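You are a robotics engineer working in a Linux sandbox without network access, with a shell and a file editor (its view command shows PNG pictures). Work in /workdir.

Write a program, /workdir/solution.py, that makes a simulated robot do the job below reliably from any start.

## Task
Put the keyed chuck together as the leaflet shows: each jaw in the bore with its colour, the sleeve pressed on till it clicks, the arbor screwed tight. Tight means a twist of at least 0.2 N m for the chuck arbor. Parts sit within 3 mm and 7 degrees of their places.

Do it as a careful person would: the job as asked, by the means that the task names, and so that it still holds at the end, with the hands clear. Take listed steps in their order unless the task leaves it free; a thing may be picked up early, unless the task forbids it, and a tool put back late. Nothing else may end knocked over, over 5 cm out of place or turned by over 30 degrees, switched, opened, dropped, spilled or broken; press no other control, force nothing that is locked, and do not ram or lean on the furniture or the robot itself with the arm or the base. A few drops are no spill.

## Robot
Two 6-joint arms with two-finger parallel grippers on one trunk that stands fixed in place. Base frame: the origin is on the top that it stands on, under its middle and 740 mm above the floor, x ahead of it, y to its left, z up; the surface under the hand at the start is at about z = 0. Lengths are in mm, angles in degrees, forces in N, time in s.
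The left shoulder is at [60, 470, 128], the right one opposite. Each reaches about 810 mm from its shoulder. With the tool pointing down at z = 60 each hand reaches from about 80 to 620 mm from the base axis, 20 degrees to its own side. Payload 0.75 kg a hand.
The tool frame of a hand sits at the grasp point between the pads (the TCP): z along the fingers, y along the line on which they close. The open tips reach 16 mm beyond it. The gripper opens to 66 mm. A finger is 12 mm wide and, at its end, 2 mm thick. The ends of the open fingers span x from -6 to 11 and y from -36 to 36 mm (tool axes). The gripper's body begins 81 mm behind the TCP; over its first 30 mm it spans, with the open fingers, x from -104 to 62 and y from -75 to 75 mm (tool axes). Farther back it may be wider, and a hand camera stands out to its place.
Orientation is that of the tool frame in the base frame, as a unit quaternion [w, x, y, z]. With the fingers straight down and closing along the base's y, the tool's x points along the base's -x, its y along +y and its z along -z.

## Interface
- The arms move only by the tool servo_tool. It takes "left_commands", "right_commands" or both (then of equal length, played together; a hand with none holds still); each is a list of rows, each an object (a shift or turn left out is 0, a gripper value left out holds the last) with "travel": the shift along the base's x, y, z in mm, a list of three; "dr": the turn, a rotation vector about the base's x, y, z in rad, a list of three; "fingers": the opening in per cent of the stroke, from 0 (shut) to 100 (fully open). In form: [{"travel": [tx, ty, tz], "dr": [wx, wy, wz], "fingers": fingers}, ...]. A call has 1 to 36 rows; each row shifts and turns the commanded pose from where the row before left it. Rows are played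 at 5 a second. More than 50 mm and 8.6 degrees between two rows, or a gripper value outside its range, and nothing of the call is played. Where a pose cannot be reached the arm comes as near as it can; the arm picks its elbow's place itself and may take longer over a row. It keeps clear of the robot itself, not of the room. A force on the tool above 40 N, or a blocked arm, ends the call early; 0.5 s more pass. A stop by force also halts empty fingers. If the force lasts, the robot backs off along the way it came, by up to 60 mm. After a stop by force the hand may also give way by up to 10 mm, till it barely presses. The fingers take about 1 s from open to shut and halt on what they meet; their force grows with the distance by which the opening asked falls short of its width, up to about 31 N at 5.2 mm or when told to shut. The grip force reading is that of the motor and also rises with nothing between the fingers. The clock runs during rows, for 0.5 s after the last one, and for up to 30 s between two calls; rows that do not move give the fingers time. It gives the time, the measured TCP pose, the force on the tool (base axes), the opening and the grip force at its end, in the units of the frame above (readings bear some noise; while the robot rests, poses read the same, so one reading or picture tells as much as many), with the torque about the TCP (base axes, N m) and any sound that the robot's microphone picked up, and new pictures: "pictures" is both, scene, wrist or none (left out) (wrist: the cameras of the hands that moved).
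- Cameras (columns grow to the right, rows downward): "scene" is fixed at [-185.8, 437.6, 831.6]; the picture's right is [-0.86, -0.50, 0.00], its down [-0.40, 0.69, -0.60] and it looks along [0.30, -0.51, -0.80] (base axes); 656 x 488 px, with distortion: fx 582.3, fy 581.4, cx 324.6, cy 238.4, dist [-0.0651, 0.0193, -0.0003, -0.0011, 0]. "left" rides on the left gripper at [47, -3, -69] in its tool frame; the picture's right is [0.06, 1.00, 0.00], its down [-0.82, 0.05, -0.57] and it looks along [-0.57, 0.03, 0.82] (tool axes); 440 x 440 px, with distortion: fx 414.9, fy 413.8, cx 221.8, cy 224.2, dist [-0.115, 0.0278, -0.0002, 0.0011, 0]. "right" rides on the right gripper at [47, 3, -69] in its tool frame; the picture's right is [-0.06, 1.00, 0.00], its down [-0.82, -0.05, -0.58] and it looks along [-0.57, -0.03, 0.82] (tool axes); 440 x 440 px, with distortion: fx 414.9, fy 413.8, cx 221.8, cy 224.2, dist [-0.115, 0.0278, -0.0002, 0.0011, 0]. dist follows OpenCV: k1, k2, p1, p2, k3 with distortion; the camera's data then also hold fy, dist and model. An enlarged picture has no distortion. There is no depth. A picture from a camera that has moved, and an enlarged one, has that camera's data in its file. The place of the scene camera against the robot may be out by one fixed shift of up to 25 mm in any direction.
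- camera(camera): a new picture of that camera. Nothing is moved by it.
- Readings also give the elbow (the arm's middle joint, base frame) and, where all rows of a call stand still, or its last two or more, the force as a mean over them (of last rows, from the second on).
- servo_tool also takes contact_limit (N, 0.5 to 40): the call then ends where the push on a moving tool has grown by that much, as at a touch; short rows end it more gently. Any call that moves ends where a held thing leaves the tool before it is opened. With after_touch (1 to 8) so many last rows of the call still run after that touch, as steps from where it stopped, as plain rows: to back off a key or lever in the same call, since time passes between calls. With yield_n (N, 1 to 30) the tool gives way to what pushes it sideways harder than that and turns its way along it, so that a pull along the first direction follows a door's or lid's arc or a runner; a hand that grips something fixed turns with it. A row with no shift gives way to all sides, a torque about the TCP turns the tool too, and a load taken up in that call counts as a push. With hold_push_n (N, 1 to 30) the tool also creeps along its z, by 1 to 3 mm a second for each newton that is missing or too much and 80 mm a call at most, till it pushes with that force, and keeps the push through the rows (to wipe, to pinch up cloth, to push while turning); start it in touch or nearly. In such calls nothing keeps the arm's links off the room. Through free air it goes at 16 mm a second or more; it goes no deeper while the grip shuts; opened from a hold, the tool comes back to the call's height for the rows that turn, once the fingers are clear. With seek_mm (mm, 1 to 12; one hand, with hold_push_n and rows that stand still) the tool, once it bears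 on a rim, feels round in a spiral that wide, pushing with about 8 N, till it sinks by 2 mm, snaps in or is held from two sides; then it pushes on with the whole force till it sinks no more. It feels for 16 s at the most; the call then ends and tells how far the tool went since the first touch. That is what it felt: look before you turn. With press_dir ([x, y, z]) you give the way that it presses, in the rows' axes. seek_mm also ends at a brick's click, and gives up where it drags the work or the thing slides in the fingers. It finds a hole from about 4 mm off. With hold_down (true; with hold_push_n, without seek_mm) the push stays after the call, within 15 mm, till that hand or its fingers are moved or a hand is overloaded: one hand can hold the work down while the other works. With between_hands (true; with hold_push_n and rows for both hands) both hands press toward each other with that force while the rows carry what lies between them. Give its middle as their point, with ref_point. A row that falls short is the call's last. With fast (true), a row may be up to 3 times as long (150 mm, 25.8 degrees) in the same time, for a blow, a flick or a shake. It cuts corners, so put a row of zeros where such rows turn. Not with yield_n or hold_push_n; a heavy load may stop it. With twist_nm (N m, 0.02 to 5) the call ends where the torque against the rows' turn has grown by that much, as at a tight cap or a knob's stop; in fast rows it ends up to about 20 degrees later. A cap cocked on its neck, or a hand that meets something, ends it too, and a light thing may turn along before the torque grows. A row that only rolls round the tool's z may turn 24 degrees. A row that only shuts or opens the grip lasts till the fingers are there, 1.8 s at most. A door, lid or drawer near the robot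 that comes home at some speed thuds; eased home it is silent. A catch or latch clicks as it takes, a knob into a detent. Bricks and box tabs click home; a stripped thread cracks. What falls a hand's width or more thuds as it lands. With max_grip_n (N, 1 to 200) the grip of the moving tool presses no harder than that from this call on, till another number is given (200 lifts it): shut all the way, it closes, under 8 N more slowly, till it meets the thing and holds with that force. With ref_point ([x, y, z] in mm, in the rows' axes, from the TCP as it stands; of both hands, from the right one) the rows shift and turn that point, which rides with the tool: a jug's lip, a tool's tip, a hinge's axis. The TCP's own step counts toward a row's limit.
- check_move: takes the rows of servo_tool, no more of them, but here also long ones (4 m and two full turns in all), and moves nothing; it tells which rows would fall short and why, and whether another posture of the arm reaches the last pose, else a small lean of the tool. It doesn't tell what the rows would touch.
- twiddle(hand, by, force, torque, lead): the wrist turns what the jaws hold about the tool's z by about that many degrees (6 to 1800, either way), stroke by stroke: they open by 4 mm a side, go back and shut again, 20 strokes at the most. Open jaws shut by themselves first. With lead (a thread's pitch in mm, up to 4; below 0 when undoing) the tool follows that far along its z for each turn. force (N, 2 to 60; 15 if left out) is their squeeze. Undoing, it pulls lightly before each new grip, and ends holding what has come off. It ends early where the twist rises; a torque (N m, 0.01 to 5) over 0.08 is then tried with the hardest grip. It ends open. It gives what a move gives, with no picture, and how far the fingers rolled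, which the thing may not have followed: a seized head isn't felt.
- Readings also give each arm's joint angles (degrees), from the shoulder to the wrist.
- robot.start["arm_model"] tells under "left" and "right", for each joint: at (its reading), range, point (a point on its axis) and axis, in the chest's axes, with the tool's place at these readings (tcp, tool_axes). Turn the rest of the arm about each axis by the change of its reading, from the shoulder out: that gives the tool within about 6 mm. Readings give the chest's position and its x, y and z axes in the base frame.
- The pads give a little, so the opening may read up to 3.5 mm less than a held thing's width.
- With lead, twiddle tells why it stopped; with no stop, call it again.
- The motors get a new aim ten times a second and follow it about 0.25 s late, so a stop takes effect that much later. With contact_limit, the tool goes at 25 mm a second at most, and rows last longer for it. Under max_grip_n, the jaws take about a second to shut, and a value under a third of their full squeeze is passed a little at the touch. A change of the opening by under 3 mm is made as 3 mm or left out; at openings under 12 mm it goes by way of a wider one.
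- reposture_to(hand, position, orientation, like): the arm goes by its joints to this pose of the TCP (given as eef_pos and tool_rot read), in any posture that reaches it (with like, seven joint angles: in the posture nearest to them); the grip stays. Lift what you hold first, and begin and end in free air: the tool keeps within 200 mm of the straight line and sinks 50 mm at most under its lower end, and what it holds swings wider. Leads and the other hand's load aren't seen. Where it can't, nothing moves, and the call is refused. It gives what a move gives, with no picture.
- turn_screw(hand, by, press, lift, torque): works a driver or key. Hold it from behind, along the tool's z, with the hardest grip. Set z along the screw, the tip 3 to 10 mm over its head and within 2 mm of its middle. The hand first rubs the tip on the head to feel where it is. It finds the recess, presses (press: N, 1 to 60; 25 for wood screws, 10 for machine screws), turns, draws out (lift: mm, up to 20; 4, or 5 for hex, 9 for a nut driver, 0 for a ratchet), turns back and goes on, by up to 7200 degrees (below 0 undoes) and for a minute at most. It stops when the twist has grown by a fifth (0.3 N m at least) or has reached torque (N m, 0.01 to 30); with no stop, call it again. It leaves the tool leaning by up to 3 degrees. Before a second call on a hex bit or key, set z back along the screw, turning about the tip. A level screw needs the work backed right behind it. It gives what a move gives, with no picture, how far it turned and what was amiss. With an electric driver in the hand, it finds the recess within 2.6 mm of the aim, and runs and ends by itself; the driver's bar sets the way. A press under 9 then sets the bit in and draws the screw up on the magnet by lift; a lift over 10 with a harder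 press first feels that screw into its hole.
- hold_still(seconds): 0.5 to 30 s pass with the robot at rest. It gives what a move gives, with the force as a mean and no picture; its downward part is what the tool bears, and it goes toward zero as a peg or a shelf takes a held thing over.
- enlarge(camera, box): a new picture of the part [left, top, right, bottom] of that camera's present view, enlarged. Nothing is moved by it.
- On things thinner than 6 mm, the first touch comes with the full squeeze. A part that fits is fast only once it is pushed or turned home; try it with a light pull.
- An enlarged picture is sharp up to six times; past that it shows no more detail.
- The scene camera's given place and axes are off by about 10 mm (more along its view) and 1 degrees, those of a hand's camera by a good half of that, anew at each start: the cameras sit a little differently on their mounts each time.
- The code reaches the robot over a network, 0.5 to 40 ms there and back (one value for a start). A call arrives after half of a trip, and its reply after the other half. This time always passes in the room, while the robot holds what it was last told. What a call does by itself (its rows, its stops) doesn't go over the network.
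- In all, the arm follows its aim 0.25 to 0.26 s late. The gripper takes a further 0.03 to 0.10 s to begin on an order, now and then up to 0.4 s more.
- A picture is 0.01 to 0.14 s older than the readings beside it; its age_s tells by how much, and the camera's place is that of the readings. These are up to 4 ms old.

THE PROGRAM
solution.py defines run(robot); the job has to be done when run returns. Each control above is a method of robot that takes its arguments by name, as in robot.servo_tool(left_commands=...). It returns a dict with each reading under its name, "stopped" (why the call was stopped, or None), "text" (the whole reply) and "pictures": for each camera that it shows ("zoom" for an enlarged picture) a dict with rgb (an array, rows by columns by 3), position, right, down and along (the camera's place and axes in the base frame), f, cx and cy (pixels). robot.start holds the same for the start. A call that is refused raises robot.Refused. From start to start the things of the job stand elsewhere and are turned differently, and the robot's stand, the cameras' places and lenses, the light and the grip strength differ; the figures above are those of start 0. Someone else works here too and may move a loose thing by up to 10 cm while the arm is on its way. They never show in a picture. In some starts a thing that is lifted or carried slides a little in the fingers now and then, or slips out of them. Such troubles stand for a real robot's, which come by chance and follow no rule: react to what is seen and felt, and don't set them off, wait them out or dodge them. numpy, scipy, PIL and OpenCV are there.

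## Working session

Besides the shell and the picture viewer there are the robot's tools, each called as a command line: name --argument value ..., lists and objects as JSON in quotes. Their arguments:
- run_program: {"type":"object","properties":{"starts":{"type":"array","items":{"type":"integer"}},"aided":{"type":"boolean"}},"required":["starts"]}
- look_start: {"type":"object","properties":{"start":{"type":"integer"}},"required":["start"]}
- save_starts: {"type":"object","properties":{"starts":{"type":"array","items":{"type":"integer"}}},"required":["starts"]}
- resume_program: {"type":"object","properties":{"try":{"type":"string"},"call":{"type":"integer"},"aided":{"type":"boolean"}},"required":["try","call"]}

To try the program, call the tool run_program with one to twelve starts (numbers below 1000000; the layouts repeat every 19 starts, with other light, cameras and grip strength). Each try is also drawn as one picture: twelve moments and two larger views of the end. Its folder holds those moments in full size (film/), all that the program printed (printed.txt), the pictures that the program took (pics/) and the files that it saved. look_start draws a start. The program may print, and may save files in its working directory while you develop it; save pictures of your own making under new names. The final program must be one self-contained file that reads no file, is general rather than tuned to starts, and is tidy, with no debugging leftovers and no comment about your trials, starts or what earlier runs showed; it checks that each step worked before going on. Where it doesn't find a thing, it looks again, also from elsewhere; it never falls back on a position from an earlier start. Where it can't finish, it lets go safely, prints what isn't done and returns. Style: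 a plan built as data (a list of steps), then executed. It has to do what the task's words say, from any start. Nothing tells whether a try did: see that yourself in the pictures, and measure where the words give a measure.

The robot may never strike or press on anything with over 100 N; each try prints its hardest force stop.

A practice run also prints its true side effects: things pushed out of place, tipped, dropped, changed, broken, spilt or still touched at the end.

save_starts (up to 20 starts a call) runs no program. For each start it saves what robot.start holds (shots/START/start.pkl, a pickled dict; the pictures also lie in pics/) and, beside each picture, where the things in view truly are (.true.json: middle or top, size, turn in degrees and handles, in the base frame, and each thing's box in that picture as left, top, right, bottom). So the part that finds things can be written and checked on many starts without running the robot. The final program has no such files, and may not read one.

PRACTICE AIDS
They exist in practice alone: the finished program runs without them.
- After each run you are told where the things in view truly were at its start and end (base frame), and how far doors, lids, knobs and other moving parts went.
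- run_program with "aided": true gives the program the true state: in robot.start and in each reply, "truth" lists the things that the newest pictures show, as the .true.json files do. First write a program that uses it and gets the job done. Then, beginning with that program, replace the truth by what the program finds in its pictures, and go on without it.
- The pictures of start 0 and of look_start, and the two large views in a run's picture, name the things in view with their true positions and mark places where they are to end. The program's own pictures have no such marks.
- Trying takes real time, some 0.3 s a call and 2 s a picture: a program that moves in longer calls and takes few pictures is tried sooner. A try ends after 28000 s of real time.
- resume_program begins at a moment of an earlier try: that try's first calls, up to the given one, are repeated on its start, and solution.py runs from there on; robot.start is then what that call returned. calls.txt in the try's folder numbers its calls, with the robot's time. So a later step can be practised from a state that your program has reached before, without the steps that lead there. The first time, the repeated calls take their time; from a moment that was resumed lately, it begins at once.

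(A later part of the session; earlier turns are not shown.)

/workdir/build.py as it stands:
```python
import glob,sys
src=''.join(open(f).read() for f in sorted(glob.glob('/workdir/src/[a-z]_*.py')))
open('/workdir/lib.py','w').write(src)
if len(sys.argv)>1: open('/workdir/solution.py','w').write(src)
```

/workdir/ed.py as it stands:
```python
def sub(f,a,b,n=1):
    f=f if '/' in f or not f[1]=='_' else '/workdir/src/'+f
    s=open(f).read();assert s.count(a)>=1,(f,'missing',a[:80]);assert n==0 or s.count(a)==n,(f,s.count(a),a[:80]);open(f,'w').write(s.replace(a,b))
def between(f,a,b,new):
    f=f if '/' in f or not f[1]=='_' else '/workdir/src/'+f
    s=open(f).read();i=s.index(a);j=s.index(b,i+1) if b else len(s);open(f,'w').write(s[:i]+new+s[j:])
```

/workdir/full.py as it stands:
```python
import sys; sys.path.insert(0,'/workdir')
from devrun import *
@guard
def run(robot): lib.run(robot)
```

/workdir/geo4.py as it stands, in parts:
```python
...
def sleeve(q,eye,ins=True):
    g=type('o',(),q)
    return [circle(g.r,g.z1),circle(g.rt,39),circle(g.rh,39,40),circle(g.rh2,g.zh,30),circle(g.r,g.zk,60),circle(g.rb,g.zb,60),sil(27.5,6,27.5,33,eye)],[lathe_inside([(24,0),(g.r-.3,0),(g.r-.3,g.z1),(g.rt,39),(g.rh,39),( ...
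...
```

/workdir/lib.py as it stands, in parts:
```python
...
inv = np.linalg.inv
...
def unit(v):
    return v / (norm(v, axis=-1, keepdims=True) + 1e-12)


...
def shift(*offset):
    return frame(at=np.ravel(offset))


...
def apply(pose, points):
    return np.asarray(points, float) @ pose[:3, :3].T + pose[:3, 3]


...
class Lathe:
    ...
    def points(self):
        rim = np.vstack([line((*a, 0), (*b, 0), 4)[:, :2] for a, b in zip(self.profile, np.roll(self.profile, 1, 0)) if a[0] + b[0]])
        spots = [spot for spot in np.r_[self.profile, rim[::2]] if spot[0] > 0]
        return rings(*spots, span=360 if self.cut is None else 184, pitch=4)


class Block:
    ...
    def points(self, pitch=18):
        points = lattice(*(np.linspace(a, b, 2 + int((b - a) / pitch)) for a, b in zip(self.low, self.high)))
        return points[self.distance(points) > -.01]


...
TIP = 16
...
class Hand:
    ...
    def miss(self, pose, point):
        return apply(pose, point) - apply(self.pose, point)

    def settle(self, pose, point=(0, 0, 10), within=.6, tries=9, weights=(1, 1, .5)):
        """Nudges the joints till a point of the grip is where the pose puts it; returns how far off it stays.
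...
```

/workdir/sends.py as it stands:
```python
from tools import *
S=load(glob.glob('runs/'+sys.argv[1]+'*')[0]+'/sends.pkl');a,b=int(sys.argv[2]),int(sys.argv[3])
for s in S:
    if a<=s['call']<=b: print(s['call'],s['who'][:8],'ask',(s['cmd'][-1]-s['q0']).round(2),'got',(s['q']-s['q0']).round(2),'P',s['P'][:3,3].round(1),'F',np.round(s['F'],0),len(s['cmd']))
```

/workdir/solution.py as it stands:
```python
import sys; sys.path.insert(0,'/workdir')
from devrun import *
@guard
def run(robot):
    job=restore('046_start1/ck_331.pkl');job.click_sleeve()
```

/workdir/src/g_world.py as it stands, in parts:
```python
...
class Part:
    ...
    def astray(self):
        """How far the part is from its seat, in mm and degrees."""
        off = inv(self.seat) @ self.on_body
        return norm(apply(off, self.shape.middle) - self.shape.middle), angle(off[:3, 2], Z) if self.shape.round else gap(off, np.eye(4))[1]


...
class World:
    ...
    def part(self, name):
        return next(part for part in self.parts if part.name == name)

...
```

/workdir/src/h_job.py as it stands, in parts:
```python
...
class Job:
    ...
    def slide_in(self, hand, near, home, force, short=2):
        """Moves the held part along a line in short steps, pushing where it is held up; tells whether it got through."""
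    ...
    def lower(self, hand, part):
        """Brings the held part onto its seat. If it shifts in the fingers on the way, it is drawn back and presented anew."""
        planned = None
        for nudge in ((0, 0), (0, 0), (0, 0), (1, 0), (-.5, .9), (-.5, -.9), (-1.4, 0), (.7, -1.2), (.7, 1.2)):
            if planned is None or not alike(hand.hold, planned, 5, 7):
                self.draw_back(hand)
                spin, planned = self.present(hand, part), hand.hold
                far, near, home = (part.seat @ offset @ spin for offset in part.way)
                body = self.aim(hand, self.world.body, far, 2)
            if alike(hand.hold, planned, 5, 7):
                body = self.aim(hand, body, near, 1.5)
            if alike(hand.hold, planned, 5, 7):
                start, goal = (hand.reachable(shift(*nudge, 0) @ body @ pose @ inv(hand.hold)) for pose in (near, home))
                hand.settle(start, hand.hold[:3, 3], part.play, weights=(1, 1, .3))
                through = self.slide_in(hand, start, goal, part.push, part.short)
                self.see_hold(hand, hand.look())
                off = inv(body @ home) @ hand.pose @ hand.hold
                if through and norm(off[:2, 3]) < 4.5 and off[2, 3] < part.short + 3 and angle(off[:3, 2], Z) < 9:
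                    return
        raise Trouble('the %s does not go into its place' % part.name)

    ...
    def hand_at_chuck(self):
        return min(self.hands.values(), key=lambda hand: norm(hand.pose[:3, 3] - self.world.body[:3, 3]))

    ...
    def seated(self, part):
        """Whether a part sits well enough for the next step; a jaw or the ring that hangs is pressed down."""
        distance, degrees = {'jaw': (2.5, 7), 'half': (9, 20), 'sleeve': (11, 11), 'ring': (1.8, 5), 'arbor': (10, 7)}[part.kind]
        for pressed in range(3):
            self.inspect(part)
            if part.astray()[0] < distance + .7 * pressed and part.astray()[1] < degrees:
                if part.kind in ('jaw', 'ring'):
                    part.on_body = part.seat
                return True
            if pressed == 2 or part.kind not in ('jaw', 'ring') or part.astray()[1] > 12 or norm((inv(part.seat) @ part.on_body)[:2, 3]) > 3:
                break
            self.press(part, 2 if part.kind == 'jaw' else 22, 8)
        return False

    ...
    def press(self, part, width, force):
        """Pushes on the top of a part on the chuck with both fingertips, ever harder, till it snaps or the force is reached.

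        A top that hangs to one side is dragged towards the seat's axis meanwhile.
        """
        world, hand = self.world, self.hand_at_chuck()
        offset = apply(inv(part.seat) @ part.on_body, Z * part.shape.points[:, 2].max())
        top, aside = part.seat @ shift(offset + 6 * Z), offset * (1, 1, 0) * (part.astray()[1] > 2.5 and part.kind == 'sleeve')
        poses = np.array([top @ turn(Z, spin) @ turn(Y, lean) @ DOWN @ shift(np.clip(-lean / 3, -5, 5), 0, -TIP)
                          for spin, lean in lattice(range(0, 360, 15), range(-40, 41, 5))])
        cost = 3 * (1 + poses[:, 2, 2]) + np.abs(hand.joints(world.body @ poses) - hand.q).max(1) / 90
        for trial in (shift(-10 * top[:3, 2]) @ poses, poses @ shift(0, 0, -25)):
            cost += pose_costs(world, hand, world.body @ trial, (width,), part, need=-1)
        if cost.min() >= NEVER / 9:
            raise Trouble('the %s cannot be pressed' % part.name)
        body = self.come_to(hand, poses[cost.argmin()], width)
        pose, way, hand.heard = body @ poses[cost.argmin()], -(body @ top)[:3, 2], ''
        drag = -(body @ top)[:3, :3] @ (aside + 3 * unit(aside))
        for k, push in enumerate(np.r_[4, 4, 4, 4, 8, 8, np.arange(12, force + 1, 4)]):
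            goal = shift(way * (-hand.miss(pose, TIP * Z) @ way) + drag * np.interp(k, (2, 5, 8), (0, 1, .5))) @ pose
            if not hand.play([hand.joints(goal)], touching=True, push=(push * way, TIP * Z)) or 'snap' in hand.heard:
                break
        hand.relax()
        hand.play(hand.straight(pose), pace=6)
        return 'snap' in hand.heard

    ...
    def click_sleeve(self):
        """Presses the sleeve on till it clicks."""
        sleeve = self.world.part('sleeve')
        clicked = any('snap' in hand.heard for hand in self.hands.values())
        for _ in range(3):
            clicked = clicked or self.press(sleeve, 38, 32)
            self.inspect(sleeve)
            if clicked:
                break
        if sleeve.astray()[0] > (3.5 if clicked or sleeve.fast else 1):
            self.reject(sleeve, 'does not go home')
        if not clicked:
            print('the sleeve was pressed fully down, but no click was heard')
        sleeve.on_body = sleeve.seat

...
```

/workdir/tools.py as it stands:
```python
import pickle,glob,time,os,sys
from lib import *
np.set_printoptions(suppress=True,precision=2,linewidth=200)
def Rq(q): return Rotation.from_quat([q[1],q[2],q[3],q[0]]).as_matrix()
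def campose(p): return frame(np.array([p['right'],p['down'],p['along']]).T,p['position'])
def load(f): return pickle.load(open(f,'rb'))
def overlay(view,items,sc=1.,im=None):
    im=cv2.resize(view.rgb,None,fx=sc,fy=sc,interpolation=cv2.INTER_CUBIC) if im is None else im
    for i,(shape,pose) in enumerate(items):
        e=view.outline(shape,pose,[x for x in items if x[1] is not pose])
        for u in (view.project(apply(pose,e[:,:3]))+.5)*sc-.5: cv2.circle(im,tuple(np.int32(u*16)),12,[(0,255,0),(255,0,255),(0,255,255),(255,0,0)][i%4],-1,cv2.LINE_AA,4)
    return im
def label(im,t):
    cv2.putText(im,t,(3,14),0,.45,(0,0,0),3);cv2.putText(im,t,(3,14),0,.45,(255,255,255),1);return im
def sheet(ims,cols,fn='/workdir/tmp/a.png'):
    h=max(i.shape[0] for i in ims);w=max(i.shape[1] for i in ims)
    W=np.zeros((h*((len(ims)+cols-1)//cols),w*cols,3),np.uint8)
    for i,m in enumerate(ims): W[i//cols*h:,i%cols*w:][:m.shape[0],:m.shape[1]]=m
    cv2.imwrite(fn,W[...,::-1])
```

```bash
cd /workdir && for f in runs/043_start0 runs/046*; do grep 'slide_in\|ASTRAY sleeve' $f/out.txt | grep -B1 -m1 'ASTRAY sleeve' | cut -c1-140; done; grep -n -B32 -m1 'ASTRAY sleeve' runs/046_start1/out.txt | grep -v fit_hold | cut -c1-150;  python sends.py 046_start1 316 325 | cut -c1-190
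```

```text
[292 607s]    slide_in True [0.2 0.3 0.5] 0.2deg
[298 619s]    ASTRAY sleeve 2.44 0.11 [-0.5 -0.4 59.2] t0@-91 x-1 true [ 0.  0. 78.] y175 t0
[324 704s]    slide_in True [-1.1  2.3  0.8] 0.5deg
[331 716s]    ASTRAY sleeve 4.13 3.68 [-0.5 -0.1 60.6] t4@-129 x1 true [-0.9 -0.4 80. ] y123 t7
[318 715s]    slide_in True [-0.3  0.7 -0.6] 0.2deg
[325 729s]    ASTRAY sleeve 2.11 0.02 [ 0.1  0.1 58.9] t0@-11 x-0 true [ 0.9  0.5 78. ] y-26 t0
[296 652s]    slide_in True [0.5 0.8 0.6] 0.2deg
[303 663s]    ASTRAY sleeve 2.30 0.14 [-0.4 -0.3 59. ] t0@96 x0 true [ 0.  0. 78.] y17 t0
[286 620s]    slide_in True [0.4 0.7 1.5] 0.1deg
[293 632s]    ASTRAY sleeve 1.95 0.20 [-0.1 -0.1 58.7] t0@-108 x-0 true [ 0.9  0.4 78. ] y-97 t0
[309 662s]    slide_in True [-0.1  0.2 -0.3] 0.1deg
[316 674s]    ASTRAY sleeve 2.13 0.35 [-0.4  0.1 58.9] t0@67 x-0 true [ 0.  0. 78.] y92 t0
[431 919s]    slide_in True [-0.   1.1  1.2] 0.3deg
[438 932s]    ASTRAY sleeve 1.99 0.26 [ 0.4 -0.1 58.8] t0@-144 x0 true [ 0.  0. 78.] y-63 t0
758-[314 689s]    fit see_body BODY v[104] sh0.79 p0.50 n146 d[0.2 0.  0. ] r[ 0.1 -0.  -0.3]
759-[314 689s]    fit see_body BODY v[104] sh0.75 p0.50 n147 d[ 0.1 -0.1 -0. ] r[ 0.   0.  -0.1]
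760-[320 698s]    settle [ 1.7 -1.7  0.5] -> [-0.2  0.3 -0.6] 1.6deg in 6
761-[324 704s]    slide_in True [-1.1  2.3  0.8] 0.5deg
776-[325 704s] let_go right cpu223
777-[327 709s] seated sleeve cpu223
778-[327 709s] inspect sleeve cpu223
779-[327 709s] hand_at_chuck cpu223
780-[329 712s]    fit see_body BODY v[106] sh0.79 p0.85 n261 d[ 0.2 -0.1 -0.2] r[-0.1 -0.  -0.2]
781-[329 712s]    fit see_body BODY v[106] sh0.78 p0.85 n262 d[ 0.2 -0.1  0. ] r[-0. -0. -0.]
782-[331 716s]    fit see_body BODY v[107] sh0.74 p0.98 n265 d[-0.2  0.3 -0.5] r[ 0.1 -0.3  0. ]
783-[331 716s]    fit see_body BODY v[107] sh0.74 p0.98 n286 d[-0.1  0.1  0. ] r[ 0. -0.  0.]
784:[331 716s]    ASTRAY sleeve 4.13 3.68 [-0.5 -0.1 60.6] t4@-129 x1 true [-0.9 -0.4 80. ] y123 t7
316 settle ask [ 0.   -0.18  0.   -0.39  0.    0.19] got [-0.02 -0.12  0.22 -0.48 -0.26  0.25] P [132.9   9.6 108. ] F [ 3.  9. -2.] 4
317 settle ask [ 0.   -0.19  0.    0.17  0.    0.  ] got [-0.04  0.07 -0.05  0.21  0.26 -0.39] P [132.3   9.3 108.1] F [ 3.  7. -1.] 4
318 settle ask [ 0.   -0.28  0.    0.    0.   -0.26] got [-0.03 -0.03  0.02 -0.02  0.08 -0.26] P [132.4   8.9 108.2] F [ 1.  5. -4.] 4
319 settle ask [ 0.   -0.31  0.    0.    0.   -0.28] got [-0.02 -0.31  0.09 -0.08 -0.01 -0.05] P [132.7   8.5 110.2] F [ 2.  7. -3.] 4
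320 settle ask [ 0.    0.    0.    0.25 -0.22  0.  ] got [-0.04  0.07 -0.14  0.25  0.03 -0.1 ] P [132.6   9.3 110.7] F [ 3.  6. -1.] 4
321 slide_in ask [ 0.75  0.25  0.54 -1.47 -1.47  1.  ] got [ 0.67  0.03  0.45 -1.68 -1.37  1.04] P [132.8   9.8 105.4] F [ 2.  4. -2.] 6
322 slide_in ask [ 0.09  0.55  0.57  0.37 -0.79 -0.48] got [ 0.01  0.01  1.08  0.52 -0.97 -0.79] P [131.4   8.6 100.4] F [-3. -5. -2.] 6
323 slide_in ask [ 0.08  1.17 -0.18 -0.73  0.16  0.3 ] got [-0.01  0.35 -0.15 -0.47  0.18  0.14] P [132.5   7.9  97.6] F [-2. -4. -0.] 4
324 slide_in ask [0. 0. 0. 0. 0. 0.] got [ 0.    0.   -0.01 -0.02  0.04 -0.12] P [132.5   7.8  97.6] F [ 0.  4. -4.] 1
```

```bash
cd /workdir && python - <<'E'
from ed import *
H='h_job.py'
sub(H,'''        """Pushes on the top of a part on the chuck with both fingertips, ever harder, till it snaps or the force is reached.

        A top that hangs to one side is dragged towards the seat's axis meanwhile.
        """
        world, hand = self.world, self.hand_at_chuck()
        offset = apply(inv(part.seat) @ part.on_body, Z * part.shape.points[:, 2].max())
        top, aside = part.seat @ shift(offset + 6 * Z), offset * (1, 1, 0) * (part.astray()[1] > 2.5 and part.kind == 'sleeve')
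''','''        """Pushes on the top of a part on the chuck with both fingertips, ever harder, till it snaps or the force is reached."""
        world, hand = self.world, self.hand_at_chuck()
        top = part.seat @ shift(0, 0, apply(inv(part.seat) @ part.on_body, part.shape.points)[:, 2].max() + 6)
''')
sub(H,'''        drag = -(body @ top)[:3, :3] @ (aside + 3 * unit(aside))
        for k, push in enumerate(np.r_[4, 4, 4, 4, 8, 8, np.arange(12, force + 1, 4)]):
            goal = shift(way * (-hand.miss(pose, TIP * Z) @ way) + drag * np.interp(k, (2, 5, 8), (0, 1, .5))) @ pose
''','''        for push in np.r_[4, 4, 4, 4, np.arange(8, force + 1, 4)]:
            goal = shift(way * (-hand.miss(pose, TIP * Z) @ way)) @ pose
''')
sub(H,'''            if clicked:
                break''','''            if clicked or sleeve.astray()[1] > 5:
                break''')
sub(H,'''                through = self.slide_in(hand, start, goal, part.push, part.short)
''','''                through = self.slide_in(hand, start, goal, part.push, part.short)
                if through and part.kind == 'sleeve':
                    hand.settle(goal, apply(hand.hold, 37 * Z), .8, weights=(1, 1, .3))
''')
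sub(H,"'sleeve': (11, 11)","'sleeve': (11, 6)")
E
python build.py; cp full.py solution.py; ./pp "jaw half sleeve ring arbor" 2>&1 | cut -c1-420
```

```text
Traceback (most recent call last):
  File "/workdir/plan19.py", line 25, in <module>
    for n in map(int,sys.argv[2:]):
             ~~~^^^^^^^^^^^^^^^^^^
ValueError: invalid literal for int() with base 10: 'half'
Traceback (most recent call last):
  File "/workdir/plan19.py", line 25, in <module>
    for n in map(int,sys.argv[2:]):
             ~~~^^^^^^^^^^^^^^^^^^
ValueError: invalid literal for int() with base 10: 'half'
```

```bash
cd /workdir && ./pp sleeve,ring,arbor 2>&1 | cut -c1-300
```

```text
0 | sle 2r w55 r17.2 l37>38 | bac 4r w32 r8.3 l30>30 | arb 7r w26 r3.2 l42>68
1 | sle 2r w55 r15.7 l30>30 | bac 4r w32 r8.3 l30>30 | arb 13r w12 r4.8 l12 REST t90, 3r w26 r3.5 l45>45
2 | sle 1r w55 r14.2 l15>15 | bac 3r w32 r8.2 l15>15 | arb 16r w16 r4.9 l50 REST t90, 3r w26 r3.5 l45>45
3 | sle 2r w55 r17.3 l37>38 | bac 5r w32 r8.1 l37>38 | arb 14r w16 r13.0 l23 REST t90, 3r w26 r3.5 l45>45
4 | sle 0r w55 r17.9 l15>15 | bac 4r w32 r8.3 l30>30 | arb 8r w26 r2.4 l28>68
5 | sle 1r w55 r16.8 l22>23 | bac 3r w32 r8.2 l15>15 | arb 2r w26 r5.3 l8>23
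6 | sle 4r w55 r18.8 l37>53 | bac 4r w32 r8.3 l30>30 | arb 11r w26 r2.6 l45>45
7 | sle 2r w55 r13.0 l30>30 | bac 4r w32 r8.3 l30>30 | arb 24r w26 r3.4 l33 REST t90, 9r w26 r3.6 l25>68
8 | sle 1r w55 r17.3 l30>30 | bac 4r w32 r8.3 l30>30 | arb 6r w26 r1.8 l47>45
9 | sle 1r w55 r17.5 l22>23 | bac 3r w32 r8.2 l15>15 | arb 16r w16 r14.1 l40 REST t90, 4r w26 r3.3 l38>53
10 | sle 1r w55 r14.0 l15>15 | bac 3r w32 r8.2 l15>15 | arb 9r w26 r1.6 l30>68
11 | sle 2r w55 r17.1 l37>38 | bac 4r w32 r8.3 l30>30 | arb 9r w26 r2.1 l25>68
12 | sle 1r w55 r17.9 l15>15 | bac 3r w32 r8.8 l8>8 | arb 5r w26 r4.0 l19>68
14 | sle 1r w55 r17.2 l30>30 | bac 3r w32 r8.2 l15>15 | arb 7r w26 r2.7 l25>68
15 | sle 1r w55 r14.2 l30>30 | bac 4r w32 r8.3 l30>30 | arb 14r w16 r9.0 l20 REST t90, 3r w26 r3.5 l45>45
16 | sle 2r w55 r17.4 l30>30 | bac 5r w32 r8.3 l30>30 | arb 14r w16 r9.6 l1 REST t90, 3r w26 r3.5 l45>45
17 | sle 1r w55 r16.4 l22>23 | bac 3r w32 r8.5 l23>23 | arb 8r w26 r1.3 l38>53
18 | sle 2r w55 r17.2 l30>30 | bac 4r w32 r8.3 l30>30 | arb 2r w26 r6.8 l2>30
```

run_program --starts '[7,8,9,10,11,12]' --aided true

```text
start 7: the program ran to its end; ended at 1303 s after 566 calls; force stops 0; side effects: none; picture: runs/048_start7/film.png
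truly, at the start (base frame, mm): chuck body on its stand middle [130.0, 24.0, 50.0], turned 117.0 degrees; red chuck jaw middle [137.0, 316.0, 36.0], turned -62.0 degrees; yellow chuck jaw middle [163.0, 267.0, 36.0], turned -62.0 degrees; blue chuck jaw middle [188.0, 218.0, 36.0], turned -62.0 degrees; split nut half middle [131.0, 149.0, 13.0], turned -5.0 degrees; split nut half middle [83.0, 190.0, 14.0], turned 117.0 degrees; back ring middle [95.0, -231.0, 20.0], turned -81.0 degrees; knurled sleeve middle [160.0, -126.0, 28.0], turned 6.0 degrees; chuck arbor middle [10.0, -201.0, 12.0], turned 176.0 degrees; chuck leaflet middle [403.0, 36.0, 133.0], turned -97.0 degrees; sleeve board middle [127.0, -177.0, 13.0], turned -81.0 degrees; jaw board middle [123.0, 246.0, 16.0], turned -62.0 degrees
truly, at the end (base frame, mm): chuck body on its stand middle [130.0, 24.0, 50.0], turned 117.0 degrees; back ring middle [130.0, 24.0, 99.0], turned -118.0 degrees; knurled sleeve middle [130.0, 24.0, 76.0], turned 44.0 degrees; chuck arbor middle [130.0, 24.0, 120.0], turned -79.0 degrees; jaw board middle [123.0, 246.0, 16.0], turned -62.0 degrees; sleeve board middle [127.0, -177.0, 13.0], turned -81.0 degrees; chuck leaflet middle [403.0, 36.0, 133.0], turned -97.0 degrees
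back ring: the back ring cannot be fitted as it is held
the chuck is assembled

start 8: the program ran to its end; ended at 1911 s after 851 calls; force stops 0; side effects: none; picture: runs/048_start8/film.png
truly, at the start (base frame, mm): chuck body on its stand middle [147.0, 44.0, 50.0], turned -147.0 degrees; red chuck jaw middle [211.0, 294.0, 36.0], turned -92.0 degrees; yellow chuck jaw middle [210.0, 239.0, 36.0], turned -92.0 degrees; blue chuck jaw middle [208.0, 184.0, 36.0], turned -92.0 degrees; split nut half middle [77.0, 292.0, 14.0], turned 22.0 degrees; split nut half middle [159.0, 288.0, 14.0], turned -108.0 degrees; back ring middle [100.0, -249.0, 20.0], turned -94.0 degrees; knurled sleeve middle [178.0, -148.0, 28.0], turned 154.0 degrees; chuck arbor middle [42.0, -318.0, 13.0], turned 30.0 degrees; chuck leaflet middle [408.0, -48.0, 133.0], turned -82.0 degrees; jaw board middle [165.0, 240.0, 16.0], turned -92.0 degrees; sleeve board middle [143.0, -203.0, 13.0], turned -94.0 degrees
truly, at the end (base frame, mm): chuck body on its stand middle [147.0, 44.0, 50.0], turned -148.0 degrees; back ring middle [147.0, 43.0, 98.0], turned -80.0 degrees; knurled sleeve middle [147.0, 44.0, 76.0], turned -118.0 degrees; chuck arbor middle [147.0, 44.0, 120.0], turned -38.0 degrees; jaw board middle [164.0, 241.0, 16.0], turned -91.0 degrees; sleeve board middle [143.0, -203.0, 13.0], turned -94.0 degrees; chuck leaflet middle [408.0, -48.0, 133.0], turned -82.0 degrees
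first nut half: the fingers did not close properly on the first nut half
closing of the nut: the first nut half is not on the chuck
first nut half: the first nut half is no longer where it was
closing of the nut: the second nut half is not on the chuck
the chuck is assembled

start 9: the program ran to its end; ended at 1404 s after 637 calls; force stops 0; side effects: none; picture: runs/048_start9/film.png
truly, at the start (base frame, mm): chuck body on its stand middle [172.0, 23.0, 50.0], turned -62.0 degrees; red chuck jaw middle [184.0, 296.0, 36.0], turned -95.0 degrees; yellow chuck jaw middle [180.0, 241.0, 36.0], turned -95.0 degrees; blue chuck jaw middle [175.0, 186.0, 36.0], turned -95.0 degrees; split nut half middle [35.0, 244.0, 12.0], turned 160.0 degrees; split nut half middle [132.0, 204.0, 14.0], turned 0.0 degrees; back ring middle [124.0, -229.0, 20.0], turned -100.0 degrees; knurled sleeve middle [176.0, -110.0, 28.0], turned 84.0 degrees; chuck arbor middle [6.0, -202.0, 13.0], turned 50.0 degrees; chuck leaflet middle [404.0, 92.0, 133.0], turned -93.0 degrees; sleeve board middle [171.0, -189.0, 13.0], turned -100.0 degrees; jaw board middle [135.0, 245.0, 16.0], turned -95.0 degrees
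truly, at the end (base frame, mm): chuck body on its stand middle [172.0, 23.0, 50.0], turned -62.0 degrees; back ring middle [171.0, 23.0, 99.0], turned -98.0 degrees; knurled sleeve middle [172.0, 23.0, 76.0], turned 47.0 degrees; chuck arbor middle [172.0, 23.0, 120.0], turned -166.0 degrees; jaw board middle [135.0, 245.0, 16.0], turned -95.0 degrees; sleeve board middle [171.0, -189.0, 13.0], turned -100.0 degrees; chuck leaflet middle [404.0, 92.0, 133.0], turned -93.0 degrees
second nut half: the left arm was stopped: stopped in row 4 (left hand): the held thing left the tool; the commanded pose is now the measured one
arbor: the right arm was stopped: stopped in row 11 (right hand): the held thing left the tool; the commanded pose is now the measured one
the chuck is assembled

start 10: the program ran to its end; ended at 1277 s after 574 calls; force stops 0; side effects: none; picture: runs/048_start10/film.png
truly, at the start (base frame, mm): chuck body on its stand middle [188.0, -25.0, 50.0], turned 165.0 degrees; red chuck jaw middle [202.0, 210.0, 36.0], turned -99.0 degrees; yellow chuck jaw middle [194.0, 155.0, 36.0], turned -99.0 degrees; blue chuck jaw middle [186.0, 101.0, 36.0], turned -99.0 degrees; split nut half middle [139.0, 288.0, 5.0], turned -106.0 degrees; split nut half middle [29.0, 113.0, 12.0], turned -130.0 degrees; back ring middle [82.0, -294.0, 20.0], turned -87.0 degrees; knurled sleeve middle [163.0, -152.0, 28.0], turned 57.0 degrees; chuck arbor middle [147.0, -334.0, 22.0], turned -72.0 degrees; chuck leaflet middle [411.0, 50.0, 133.0], turned -84.0 degrees; sleeve board middle [120.0, -244.0, 13.0], turned -87.0 degrees; jaw board middle [149.0, 162.0, 16.0], turned -99.0 degrees
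truly, at the end (base frame, mm): chuck body on its stand middle [188.0, -25.0, 50.0], turned 165.0 degrees; red chuck jaw middle [184.0, -37.0, 56.0], turned -10.0 degrees; yellow chuck jaw middle [200.0, -21.0, 56.0], turned -143.0 degrees; split nut half middle [200.0, -29.0, 67.0], turned -17.0 degrees; split nut half middle [176.0, -22.0, 67.0], turned 167.0 degrees; back ring middle [188.0, -25.0, 98.0], turned -74.0 degrees; knurled sleeve middle [188.0, -25.0, 76.0], turned 141.0 degrees; chuck arbor middle [188.0, -25.0, 120.0], turned -78.0 degrees; sleeve board middle [120.0, -244.0, 13.0], turned -87.0 degrees; jaw board middle [148.0, 164.0, 16.0], turned -98.0 degrees; chuck leaflet middle [411.0, 50.0, 133.0], turned -84.0 degrees
the chuck is assembled

start 11: the program ran to its end; ended at 1365 s after 601 calls; force stops 0; side effects: none; picture: runs/048_start11/film.png
truly, at the start (base frame, mm): chuck body on its stand middle [181.0, 42.0, 50.0], turned -39.0 degrees; red chuck jaw middle [186.0, 296.0, 36.0], turned -95.0 degrees; yellow chuck jaw middle [180.0, 241.0, 36.0], turned -95.0 degrees; blue chuck jaw middle [175.0, 186.0, 36.0], turned -95.0 degrees; split nut half middle [128.0, 337.0, 13.0], turned 18.0 degrees; split nut half middle [45.0, 246.0, 13.0], turned 108.0 degrees; back ring middle [54.0, -237.0, 20.0], turned -110.0 degrees; knurled sleeve middle [51.0, -151.0, 28.0], turned -54.0 degrees; chuck arbor middle [120.0, -249.0, 22.0], turned 88.0 degrees; chuck leaflet middle [399.0, 2.0, 133.0], turned -84.0 degrees; jaw board middle [136.0, 245.0, 16.0], turned -95.0 degrees; sleeve board middle [108.0, -205.0, 13.0], turned -110.0 degrees
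truly, at the end (base frame, mm): chuck body on its stand middle [181.0, 43.0, 50.0], turned -39.0 degrees; back ring middle [180.0, 43.0, 98.0], turned -120.0 degrees; knurled sleeve middle [181.0, 43.0, 76.0], turned -49.0 degrees; chuck arbor middle [181.0, 43.0, 120.0], turned -127.0 degrees; jaw board middle [136.0, 246.0, 16.0], turned -95.0 degrees; sleeve board middle [108.0, -205.0, 13.0], turned -110.0 degrees
second nut half: no free way for the left arm
the chuck is assembled

start 12: the program ran to its end; ended at 1162 s after 520 calls; force stops 0; side effects: none; picture: runs/048_start12/film.png
truly, at the start (base frame, mm): chuck body on its stand middle [188.0, 10.0, 50.0], turned -9.0 degrees; red chuck jaw middle [210.0, 253.0, 36.0], turned -83.0 degrees; yellow chuck jaw middle [217.0, 198.0, 36.0], turned -83.0 degrees; blue chuck jaw middle [223.0, 143.0, 36.0], turned -83.0 degrees; split nut half middle [98.0, 167.0, 14.0], turned -23.0 degrees; split nut half middle [131.0, 289.0, 11.0], turned 112.0 degrees; back ring middle [116.0, -224.0, 20.0], turned -92.0 degrees; knurled sleeve middle [175.0, -118.0, 28.0], turned 173.0 degrees; chuck arbor middle [216.0, -288.0, 14.0], turned -97.0 degrees; chuck leaflet middle [401.0, -13.0, 133.0], turned -92.0 degrees; jaw board middle [172.0, 193.0, 16.0], turned -83.0 degrees; sleeve board middle [158.0, -178.0, 13.0], turned -92.0 degrees
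truly, at the end (base frame, mm): chuck body on its stand middle [188.0, 10.0, 50.0], turned -9.0 degrees; red chuck jaw middle [189.0, 22.0, 56.0], turned -76.0 degrees; blue chuck jaw middle [197.0, 2.0, 56.0], turned 82.0 degrees; split nut half middle [200.0, 9.0, 67.0], turned -3.0 degrees; split nut half middle [175.0, 11.0, 67.0], turned 174.0 degrees; back ring middle [187.0, 10.0, 99.0], turned -83.0 degrees; knurled sleeve middle [188.0, 10.0, 76.0], turned -73.0 degrees; chuck arbor middle [188.0, 10.0, 120.0], turned -95.0 degrees; jaw board middle [172.0, 193.0, 16.0], turned -83.0 degrees; sleeve board middle [157.0, -178.0, 13.0], turned -92.0 degrees
the chuck is assembled
```

```bash
cd /workdir && W=190 ./s 048_start8 | sed -n '/STEP first/,/STEP back/p'; W=200 ./s 048_start12 | sed -n '/STEP first/,/STEP sleeve/p'
```

```text
402:[179 391s] STEP first nut half real444
405:[179 391s]    nut yaw 0.00
410:[183 401s]    MOVE 10.5 left [ 67.1 288.   27.5] lean15@13 y-77 w 49 rest None from [ 65.1 287.3   8.8] t0@23 x22
416:[193 430s] TROUBLE the fingers did not close properly on the first nut half
418:[195 431s] STEP first nut half real471
421:[195 431s]    nut yaw 0.00
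426:[199 441s]    MOVE 4.1 left [ 77.5 267.9  28. ] lean15@25 y115 w 49 rest None from [ 72.  265.4   9. ] t0@32 x25
499:[219 482s]    slide_in True [-0.9 -2.   1.3] 0.5deg
559:[227 496s]    ASTRAY first nut half 2.51 0.74 [-2.  -1.5 61.1] t1@73 x180 true [-14.1  -1.6  67. ] y-180 t0 [-143.5 -198.9   14. ] y39 t0
560:[227 496s] STEP second nut half real537
567:[231 505s]    MOVE 18.6 left [175.6 277.1  28.4] lean7@-63 y117 w 3.80 rest [140.8 306.3   9. ] t0@-87 x-150 from [164.6 298.8   9. ] t0@-98 x-108
603:[247 549s]    slide_in True [ 0.7 -1.6  0.5] 0.8deg
608:[254 560s]    MOVE 6.0 left [140.3 307.9  28. ] lean15@29 y119 w 49 rest None from [139.4 307.4   9. ] t0@127 x-151
681:[272 598s]    slide_in True [ 0.1  0.1 -1.2] 0.3deg
741:[280 610s]    ASTRAY second nut half 1.77 1.53 [ 1.3  0.5 60.6] t1@-168 x-1 true [-15.  -1.  67.] y-180 t0 [13.6  0.7 67. ] y-2 t0
742:[280 610s] STEP closing of the nut real657
825:[284 622s]    ASTRAY first nut half 2.43 1.13 [-2.1 -1.2 61.2] t1@59 x179 true [-15.  -1.  67.] y-180 t0 [13.6  0.7 67. ] y-2 t0
826:[284 622s]    ASTRAY second nut half 1.39 1.53 [ 1.   1.  61.3] t1@122 x-1 true [-15.  -1.  67.] y-180 t0 [13.6  0.7 67. ] y-2 t0
828:[284 622s]    orbit left [152.   39.6  79.3] lean25@-19 y71 .. [152.   39.6  79.3] lean25@-19 y71
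833:[291 640s]   !! stopped in row 1 (left hand): the held thing left the tool; the commanded pose is now the measured one
914:[297 649s]    ASTRAY first nut half 6.44 12.36 [-1.1  4.  61.8] t2@-85 x167 true [-13.6   2.9  67. ] y-173 t0 [11.1 -1.3 67. ] y-2 t0
915:[297 649s]    ASTRAY second nut half 2.28 3.22 [-1.5 -1.1 60.6] t3@131 x-2 true [-13.6   2.9  67. ] y-173 t0 [11.1 -1.3 67. ] y-2 t0
917:[297 649s]    orbit right [150.6  34.9  78.2] lean35@-60 y30 .. [151.4  35.5  78.2] lean35@-53 y37
1003:[312 685s]    ASTRAY first nut half 5.09 4.29 [-1.2  4.2 61.7] t2@-79 x176 true [-13.6   2.9  67. ] y-172 t0 [10.3 -0.7 67. ] y1 t0
1004:[312 685s]    ASTRAY second nut half 3.06 2.17 [-1.4 -2.2 60.1] t2@-124 x1 true [-13.6   2.9  67. ] y-172 t0 [10.3 -0.7 67. ] y1 t0
1006:[312 685s]    orbit left [151.   43.3  79.7] lean20@31 y121 .. [151.   43.3  79.7] lean20@31 y121
1054:[325 718s] TROUBLE the first nut half is not on the chuck
1056:[327 723s] STEP first nut half real752
1066:[349 778s]    MOVE 52.2 left [111.9  44.5  55. ] lean25@32 y-110 w 49 rest [135.  300.   33.5] t90@180 x180 from [115.5  38.9  44.2] t90@160 x-109
1069:[352 803s] TROUBLE the first nut half is no longer where it was
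1071:[354 804s] STEP first nut half real849
1078:[359 818s]    MOVE 51.9 left [111.5  44.1  55. ] lean24@31 y70 w 49 rest [135.  300.   33.5] t90@180 x180 from [115.2  38.6  44.2] t90@160 x-108
1114:[375 862s]    slide_in True [ 0.5  1.  -0.5] 0.3deg
1119:[382 872s]    MOVE 32.9 left [129.6 279.2  41.1] lean15@-48 y97 w 3.80 rest [130.  305.   33.5] t90@-90 x-90 from [134.  303.9  33.5] t90@180 x-93
1155:[397 916s]    slide_in True [-0.5  0.2  0.8] 0.5deg
1164:[432 978s]    MOVE 23.8 left [152.1 288.   40.1] lean41@-79 y6 w 3.80 rest [136.2 310.8   9. ] t0@-57 x-120 from [127.9 305.   33.4] t90@-91 x-0
1200:[448 1022s]    slide_in False [  0.   -2.5 -18.8] 1.0deg
1205:[455 1038s]    MOVE 9.6 left [132.3 307.4  27.9] lean8@-121 y-31 w 49 rest None from [135.8 313.1   8.8] t0@170 x-121
1278:[483 1092s]    slide_in True [-0.9  0.7 -1.1] 0.2deg
1294:[488 1099s]    slide_in True [0.6 1.7 0.6] 0.4deg
1295:[494 1108s]    slide_in True [-0.5  1.6 -4. ] 0.8deg
1347:[504 1124s]    slide_in True [-1.2 -1.2  0.9] 0.1deg
1407:[512 1137s]    ASTRAY first nut half 1.96 0.57 [-1.6 -0.2 60.9] t0@146 x178 true [-37.  -16.5  32. ] y79 t90 [-15.  -1.  67.] y178 t0
1408:[512 1137s] STEP closing of the nut real1105
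1491:[516 1147s] TROUBLE the second nut half is not on the chuck
1493:[518 1153s] STEP second nut half real1117
1503:[540 1209s]    MOVE 5.7 left [178.7  81.8  48.5] lean46@32 y-68 w 49 rest None from [163.9  75.1  44.3] t90@22 x-67
1576:[561 1256s]    slide_in True [-0.4  0.9 -0. ] 0.3deg
1636:[569 1268s]    ASTRAY second nut half 1.28 1.80 [ 0.8  0.5 60.8] t2@-174 x-1 true [13.  -0.1 67. ] y-2 t0 [-17.5   0.6  67. ] y173 t0
1637:[569 1268s] STEP closing of the nut real1201
1720:[573 1277s]    ASTRAY first nut half 3.97 5.20 [-4.  -0.5 61.2] t1@-65 x173 true [13.  -0.1 67. ] y-2 t0 [-17.5   0.6  67. ] y173 t0
1721:[573 1277s]    ASTRAY second nut half 1.69 0.82 [ 1.2  0.3 60.8] t0@-143 x-1 true [13.  -0.1 67. ] y-2 t0 [-17.5   0.6  67. ] y173 t0
1723:[573 1277s]    orbit right [150.6  34.9  78.2] lean35@-61 y29 .. [151.   35.1  78.2] lean35@-58 y32
1809:[588 1313s]    ASTRAY first nut half 1.53 1.70 [ 1.3  0.8 62.1] t2@-110 x179 true [12.2  0.4 67. ] y1 t0 [-11.7   0.4  67. ] y-180 t0
1810:[588 1313s]    ASTRAY second nut half 1.44 1.14 [-0.4  1.4 61.5] t1@-115 x0 true [12.2  0.4 67. ] y1 t0 [-11.7   0.4  67. ] y-180 t0
1811:[588 1313s] STEP sleeve real1229
1817:[592 1325s]    MOVE 1.4 right [ 177.  -156.1   42.6] lean30@-87 y3 w 55 rest None from [ 176.8 -151.6    8.8] t0@9 x3
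1890:[623 1381s]    slide_in True [ 0.4 -0.3  3.8] 0.5deg
1921:[634 1399s]    ASTRAY sleeve 1.74 0.32 [-0.4  0.3 59. ] t0@-40 x-0 true [-0.5 -0.8 78. ] y30 t0
1922:[634 1399s] STEP click of the sleeve real1285
1931:[647 1421s]   !!  heard: snap
1932:[649 1423s]    pressed True
1946:[654 1431s]    ASTRAY sleeve 0.83 0.18 [ 0.1  0.5 58. ] t0@-126 x-0 true [ 0.  0. 76.] y30 t0
1947:[654 1431s] STEP back ring real1305
402:[182 409s] STEP first nut half real440
405:[182 409s]    nut yaw 0.00
410:[186 418s]    MOVE 3.5 left [133.7 285.4  31.6] lean11@60 y16 w 49 rest None from [133.6 277.7  15.1] t38@96 x112
483:[207 462s]    slide_in True [1.3 0.5 0.4] 0.2deg
543:[215 474s]    ASTRAY first nut half 2.82 0.44 [-2.3 -1.4 61.1] t0@-144 x180 true [-113.5  141.    14. ] y-14 t0 [-15.   -1.4  67. ] y-180 t0
544:[215 474s] STEP second nut half real512
551:[219 485s]    MOVE 4.6 left [ 90.  169.5  28.4] lean23@-23 y67 w 49 rest None from [ 85.1 171.6   9. ] t0@-97 x-23
624:[242 530s]    slide_in True [-0.  -0.9  2.8] 0.2deg
684:[250 542s]    ASTRAY second nut half 0.93 0.81 [-0.1  0.3 61.1] t1@-128 x1 true [12.   0.9 67. ] y1 t0 [-18.1  -0.8  67. ] y177 t0
685:[250 542s] STEP closing of the nut real571
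768:[254 553s]    ASTRAY first nut half 5.04 9.86 [-5.  -2.1 60.3] t1@22 x170 true [12.   0.9 67. ] y1 t0 [-18.1  -0.8  67. ] y177 t0
769:[254 553s]    ASTRAY second nut half 1.05 0.67 [-0.4  0.5 61.2] t0@113 x1 true [12.   0.9 67. ] y1 t0 [-18.1  -0.8  67. ] y177 t0
771:[254 553s]    orbit left [187.2  11.8  80.1] lean15@72 y162 .. [187.   11.8  80.1] lean15@76 y166
857:[269 592s]    ASTRAY first nut half 1.76 2.51 [ 1.4 -0.4 61. ] t2@20 x-179 true [11.9  1.9 67. ] y6 t0 [-11.9  -1.9  67. ] y-174 t0
858:[269 592s]    ASTRAY second nut half 2.75 5.70 [-0.3  1.3 61. ] t0@-9 x6 true [11.9  1.9 67. ] y6 t0 [-11.9  -1.9  67. ] y-174 t0
860:[269 592s]    orbit left [186.8  13.3  79.7] lean20@85 y175 .. [187.   13.2  79.7] lean20@81 y171
946:[283 625s]    ASTRAY first nut half 2.13 2.88 [ 1.4  1.  61.8] t2@5 x178 true [11.7  2.9 67. ] y4 t0 [-12.2   0.1  67. ] y-176 t0
947:[283 625s]    ASTRAY second nut half 2.64 2.69 [-0.3  2.1 61.4] t1@-68 x2 true [11.7  2.9 67. ] y4 t0 [-12.2   0.1  67. ] y-176 t0
948:[283 625s] STEP sleeve real652
```

```bash
cd /workdir && W=190 ./s 048_start7 | sed -n '/STEP back/,/STEP arbor/p'; W=190 ./s 048_start11 | sed -n '/STEP second/,/STEP sleeve/p';  W=190 ./s 048_start9 | sed -n '/STEP second/,/STEP tight/p'
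```

```text
1035:[328 722s] STEP back ring real751
1041:[332 732s]    MOVE 5.1 right [  97.6 -230.6   33.7] lean30@19 y109 w 32 rest None from [  92.6 -232.4   17. ] t0@6 x-81
1097:[345 754s] TROUBLE the back ring cannot be fitted as it is held
1102:[347 758s] TROUBLE the back ring cannot be laid down as it is held
1119:[352 769s]    slide_in True [ 1.2 -0.8  0.2] 0.3deg
1121:[354 773s] STEP back ring real791
1128:[359 781s]    MOVE 10.0 right [ 173.  -310.    17.2] lean23@-18 y72 w 32 rest None from [ 169.7 -308.9   -0.1] t0@-14 x-168
1201:[383 821s]    slide_in True [0.2 0.4 0.2] 0.2deg
1228:[391 834s]    ASTRAY back ring 0.67 0.05 [-0.2  0.6 95.6] t0@16 x-0 true [ 0.  0. 99.] y126 t0
1229:[391 834s] STEP arbor real839
586:[227 522s] STEP second nut half real600
599:[263 599s]    MOVE 17.6 left [ 51.6 254.5  29.9] lean34@-16 y91 w 3.80 rest [302.5 380.    0. ] t0@-117 x180 from [ 48.4 237.3   4.6] t20@-112 x108
635:[283 650s]    slide_in False [-2.3  1.  -2.1] 0.4deg
640:[290 660s]    MOVE 4.0 left [304.7 379.4  19.3] lean22@2 y92 w 49 rest None from [304.3 379.4  -0.1] t0@-172 x-178
662:[298 678s] TROUBLE no free way for the left arm
682:[304 696s]    slide_in True [-2.2 -0.4 -0.3] 0.2deg
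684:[307 700s] STEP second nut half real769
691:[312 707s]    MOVE 4.0 left [281.5 374.3  19.3] lean23@-150 y-60 w 49 rest None from [281.8 374.5  -0.1] t0@-83 x30
764:[335 753s]    slide_in True [-0.7 -0.6  2.5] 0.1deg
824:[343 765s]    ASTRAY second nut half 1.78 0.54 [-0.4  0.3 60.4] t0@-173 x180 true [13.   1.5 67. ] y0 t0 [-14.1   1.5  67. ] y-180 t0
825:[343 765s] STEP closing of the nut real827
908:[347 778s]    ASTRAY first nut half 1.14 1.25 [ 0.   1.1 61.4] t1@-168 x0 true [13.   1.5 67. ] y0 t0 [-14.1   1.5  67. ] y-180 t0
909:[347 778s]    ASTRAY second nut half 1.91 0.61 [-1.3  0.7 60.8] t0@3 x180 true [13.   1.5 67. ] y0 t0 [-14.1   1.5  67. ] y-180 t0
911:[347 778s]    orbit left [181.   45.   80.1] lean15@66 y-24 .. [181.   45.   80.1] lean15@66 y-24
996:[359 804s]    ASTRAY first nut half 1.29 0.86 [ 0.7  0.7 61.4] t1@-29 x-0 true [13.   1.5 67. ] y0 t0 [-11.9   2.   67. ] y179 t0
997:[359 804s]    ASTRAY second nut half 1.93 1.61 [ 1.7  0.7 61.8] t1@-122 x179 true [13.   1.5 67. ] y0 t0 [-11.9   2.   67. ] y179 t0
998:[359 804s] STEP sleeve real870
584:[230 509s] STEP second nut half real543
591:[234 519s]    MOVE 4.1 left [120.9 202.8  28.4] lean23@-0 y90 w 49 rest None from [115.5 202.8   9. ] t0@35 x-0
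613:[243 539s]   !! stopped in row 4 (left hand): the held thing left the tool; the commanded pose is now the measured one
614:[243 539s] TROUBLE the left arm was stopped: stopped in row 4 (left hand): the held thing left the tool; the commanded pose is now the measured one
616:[245 541s] STEP second nut half real572
625:[274 588s]    MOVE 6.6 left [ 93.  201.2  27.8] lean30@-7 y-97 w 49 rest None from [ 86.  202.    8.9] t0@23 x-7
698:[296 637s]    slide_in True [ 0.9 -0.6 -3.7] 0.3deg
758:[304 650s]    ASTRAY second nut half 1.19 1.35 [ 1.   0.2 61.7] t0@-50 x29 true [-11.3  -6.4  67. ] y-147 t0 [12.2  6.  67. ] y29 t0
759:[304 650s] STEP closing of the nut real681
842:[308 661s]    ASTRAY first nut half 0.69 3.51 [-0.9  0.7 61.7] t1@-103 x-147 true [-11.3  -6.4  67. ] y-147 t0 [12.2  6.  67. ] y29 t0
843:[308 661s]    ASTRAY second nut half 2.30 1.28 [ 1.9  0.2 61.2] t1@31 x29 true [-11.3  -6.4  67. ] y-147 t0 [12.2  6.  67. ] y29 t0
845:[308 661s]    orbit left [170.9  25.9  79.7] lean20@59 y149 .. [172.5  24.3  79.7] lean20@28 y118
931:[321 696s]    ASTRAY first nut half 1.51 0.95 [ 1.2  0.6 61.4] t1@42 x180 true [-11.2   0.3  67. ] y178 t0 [12.1 -0.7 67. ] y-2 t0
932:[321 696s]    ASTRAY second nut half 0.54 0.68 [-0.2  0.5 61.7] t0@-57 x-1 true [-11.2   0.3  67. ] y178 t0 [12.1 -0.7 67. ] y-2 t0
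933:[321 696s] STEP sleeve real729
939:[326 715s]    MOVE 1.0 right [ 174.6 -107.6   43.2] lean22@55 y145 w 55 rest None from [ 172.6 -110.5    8.9] t0@-92 x5
1012:[354 766s]    slide_in True [-0.   0.2  2.7] 0.5deg
1043:[363 780s]    ASTRAY sleeve 1.51 0.07 [ 0.4 -0.5 58.7] t0@22 x0 true [-0.5 -0.9 78. ] y109 t0
1044:[363 780s] STEP click of the sleeve real793
1053:[378 803s]   !!  heard: snap
1054:[380 805s]    pressed True
1068:[385 815s]    ASTRAY sleeve 0.46 0.20 [ 0.3 -0.1 57.5] t0@-6 x-0 true [ 0.  0. 76.] y109 t0
1069:[385 815s] STEP back ring real813
1076:[389 822s]    MOVE 3.9 right [ 124.8 -230.    34. ] lean15@-13 y77 w 32 rest None from [ 121.  -229.1   17. ] t0@126 x-73
1149:[409 861s]    slide_in True [0.2 0.5 0.2] 0.0deg
1176:[417 874s]    ASTRAY back ring 0.57 0.06 [ 0.1 -0.4 96.3] t0@7 x-0 true [ 0.4 -1.4 99. ] y-36 t0
1177:[417 874s] STEP arbor real868
1183:[421 883s]    MOVE 16.4 right [   6.6 -221.3   30.5] lean40@-40 y50 w 16 rest [ 137.  -330.    12.8] t90@-0 x180 from [ -19.  -228.6   12.9] t90@50 x138
1189:[431 914s]   !! stopped in row 11 (right hand): the held thing left the tool; the commanded pose is now the measured one
1190:[431 914s] TROUBLE the right arm was stopped: stopped in row 11 (right hand): the held thing left the tool; the commanded pose is now the measured one
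1192:[433 915s] STEP arbor real906
1200:[462 963s]    MOVE 14.7 right [  15.6 -225.    31.6] lean41@-19 y-123 w 16 rest [ 137.  -330.    12.8] t90@-0 x180 from [ -10.4 -238.2   18.7] t102@57 x57
1236:[480 1009s]    slide_in True [ 0.3  0.5 -1.9] 0.3deg
1240:[487 1021s]    MOVE 3.7 right [ 163.  -321.7   19.2] lean39@1 y-89 w 26 rest None from [ 136.  -322.    13.4] t91@1 x90
1313:[509 1069s]    slide_in True [-0.9  0.2 -0.2] 0.5deg
1343:[517 1081s]    ASTRAY arbor 6.37 0.30 [-0.1 -0.1 93.2] t0@169 x0 true [  0.   0. 127.] y-92 t0
1344:[517 1081s] STEP tightening of the arbor real1029
```

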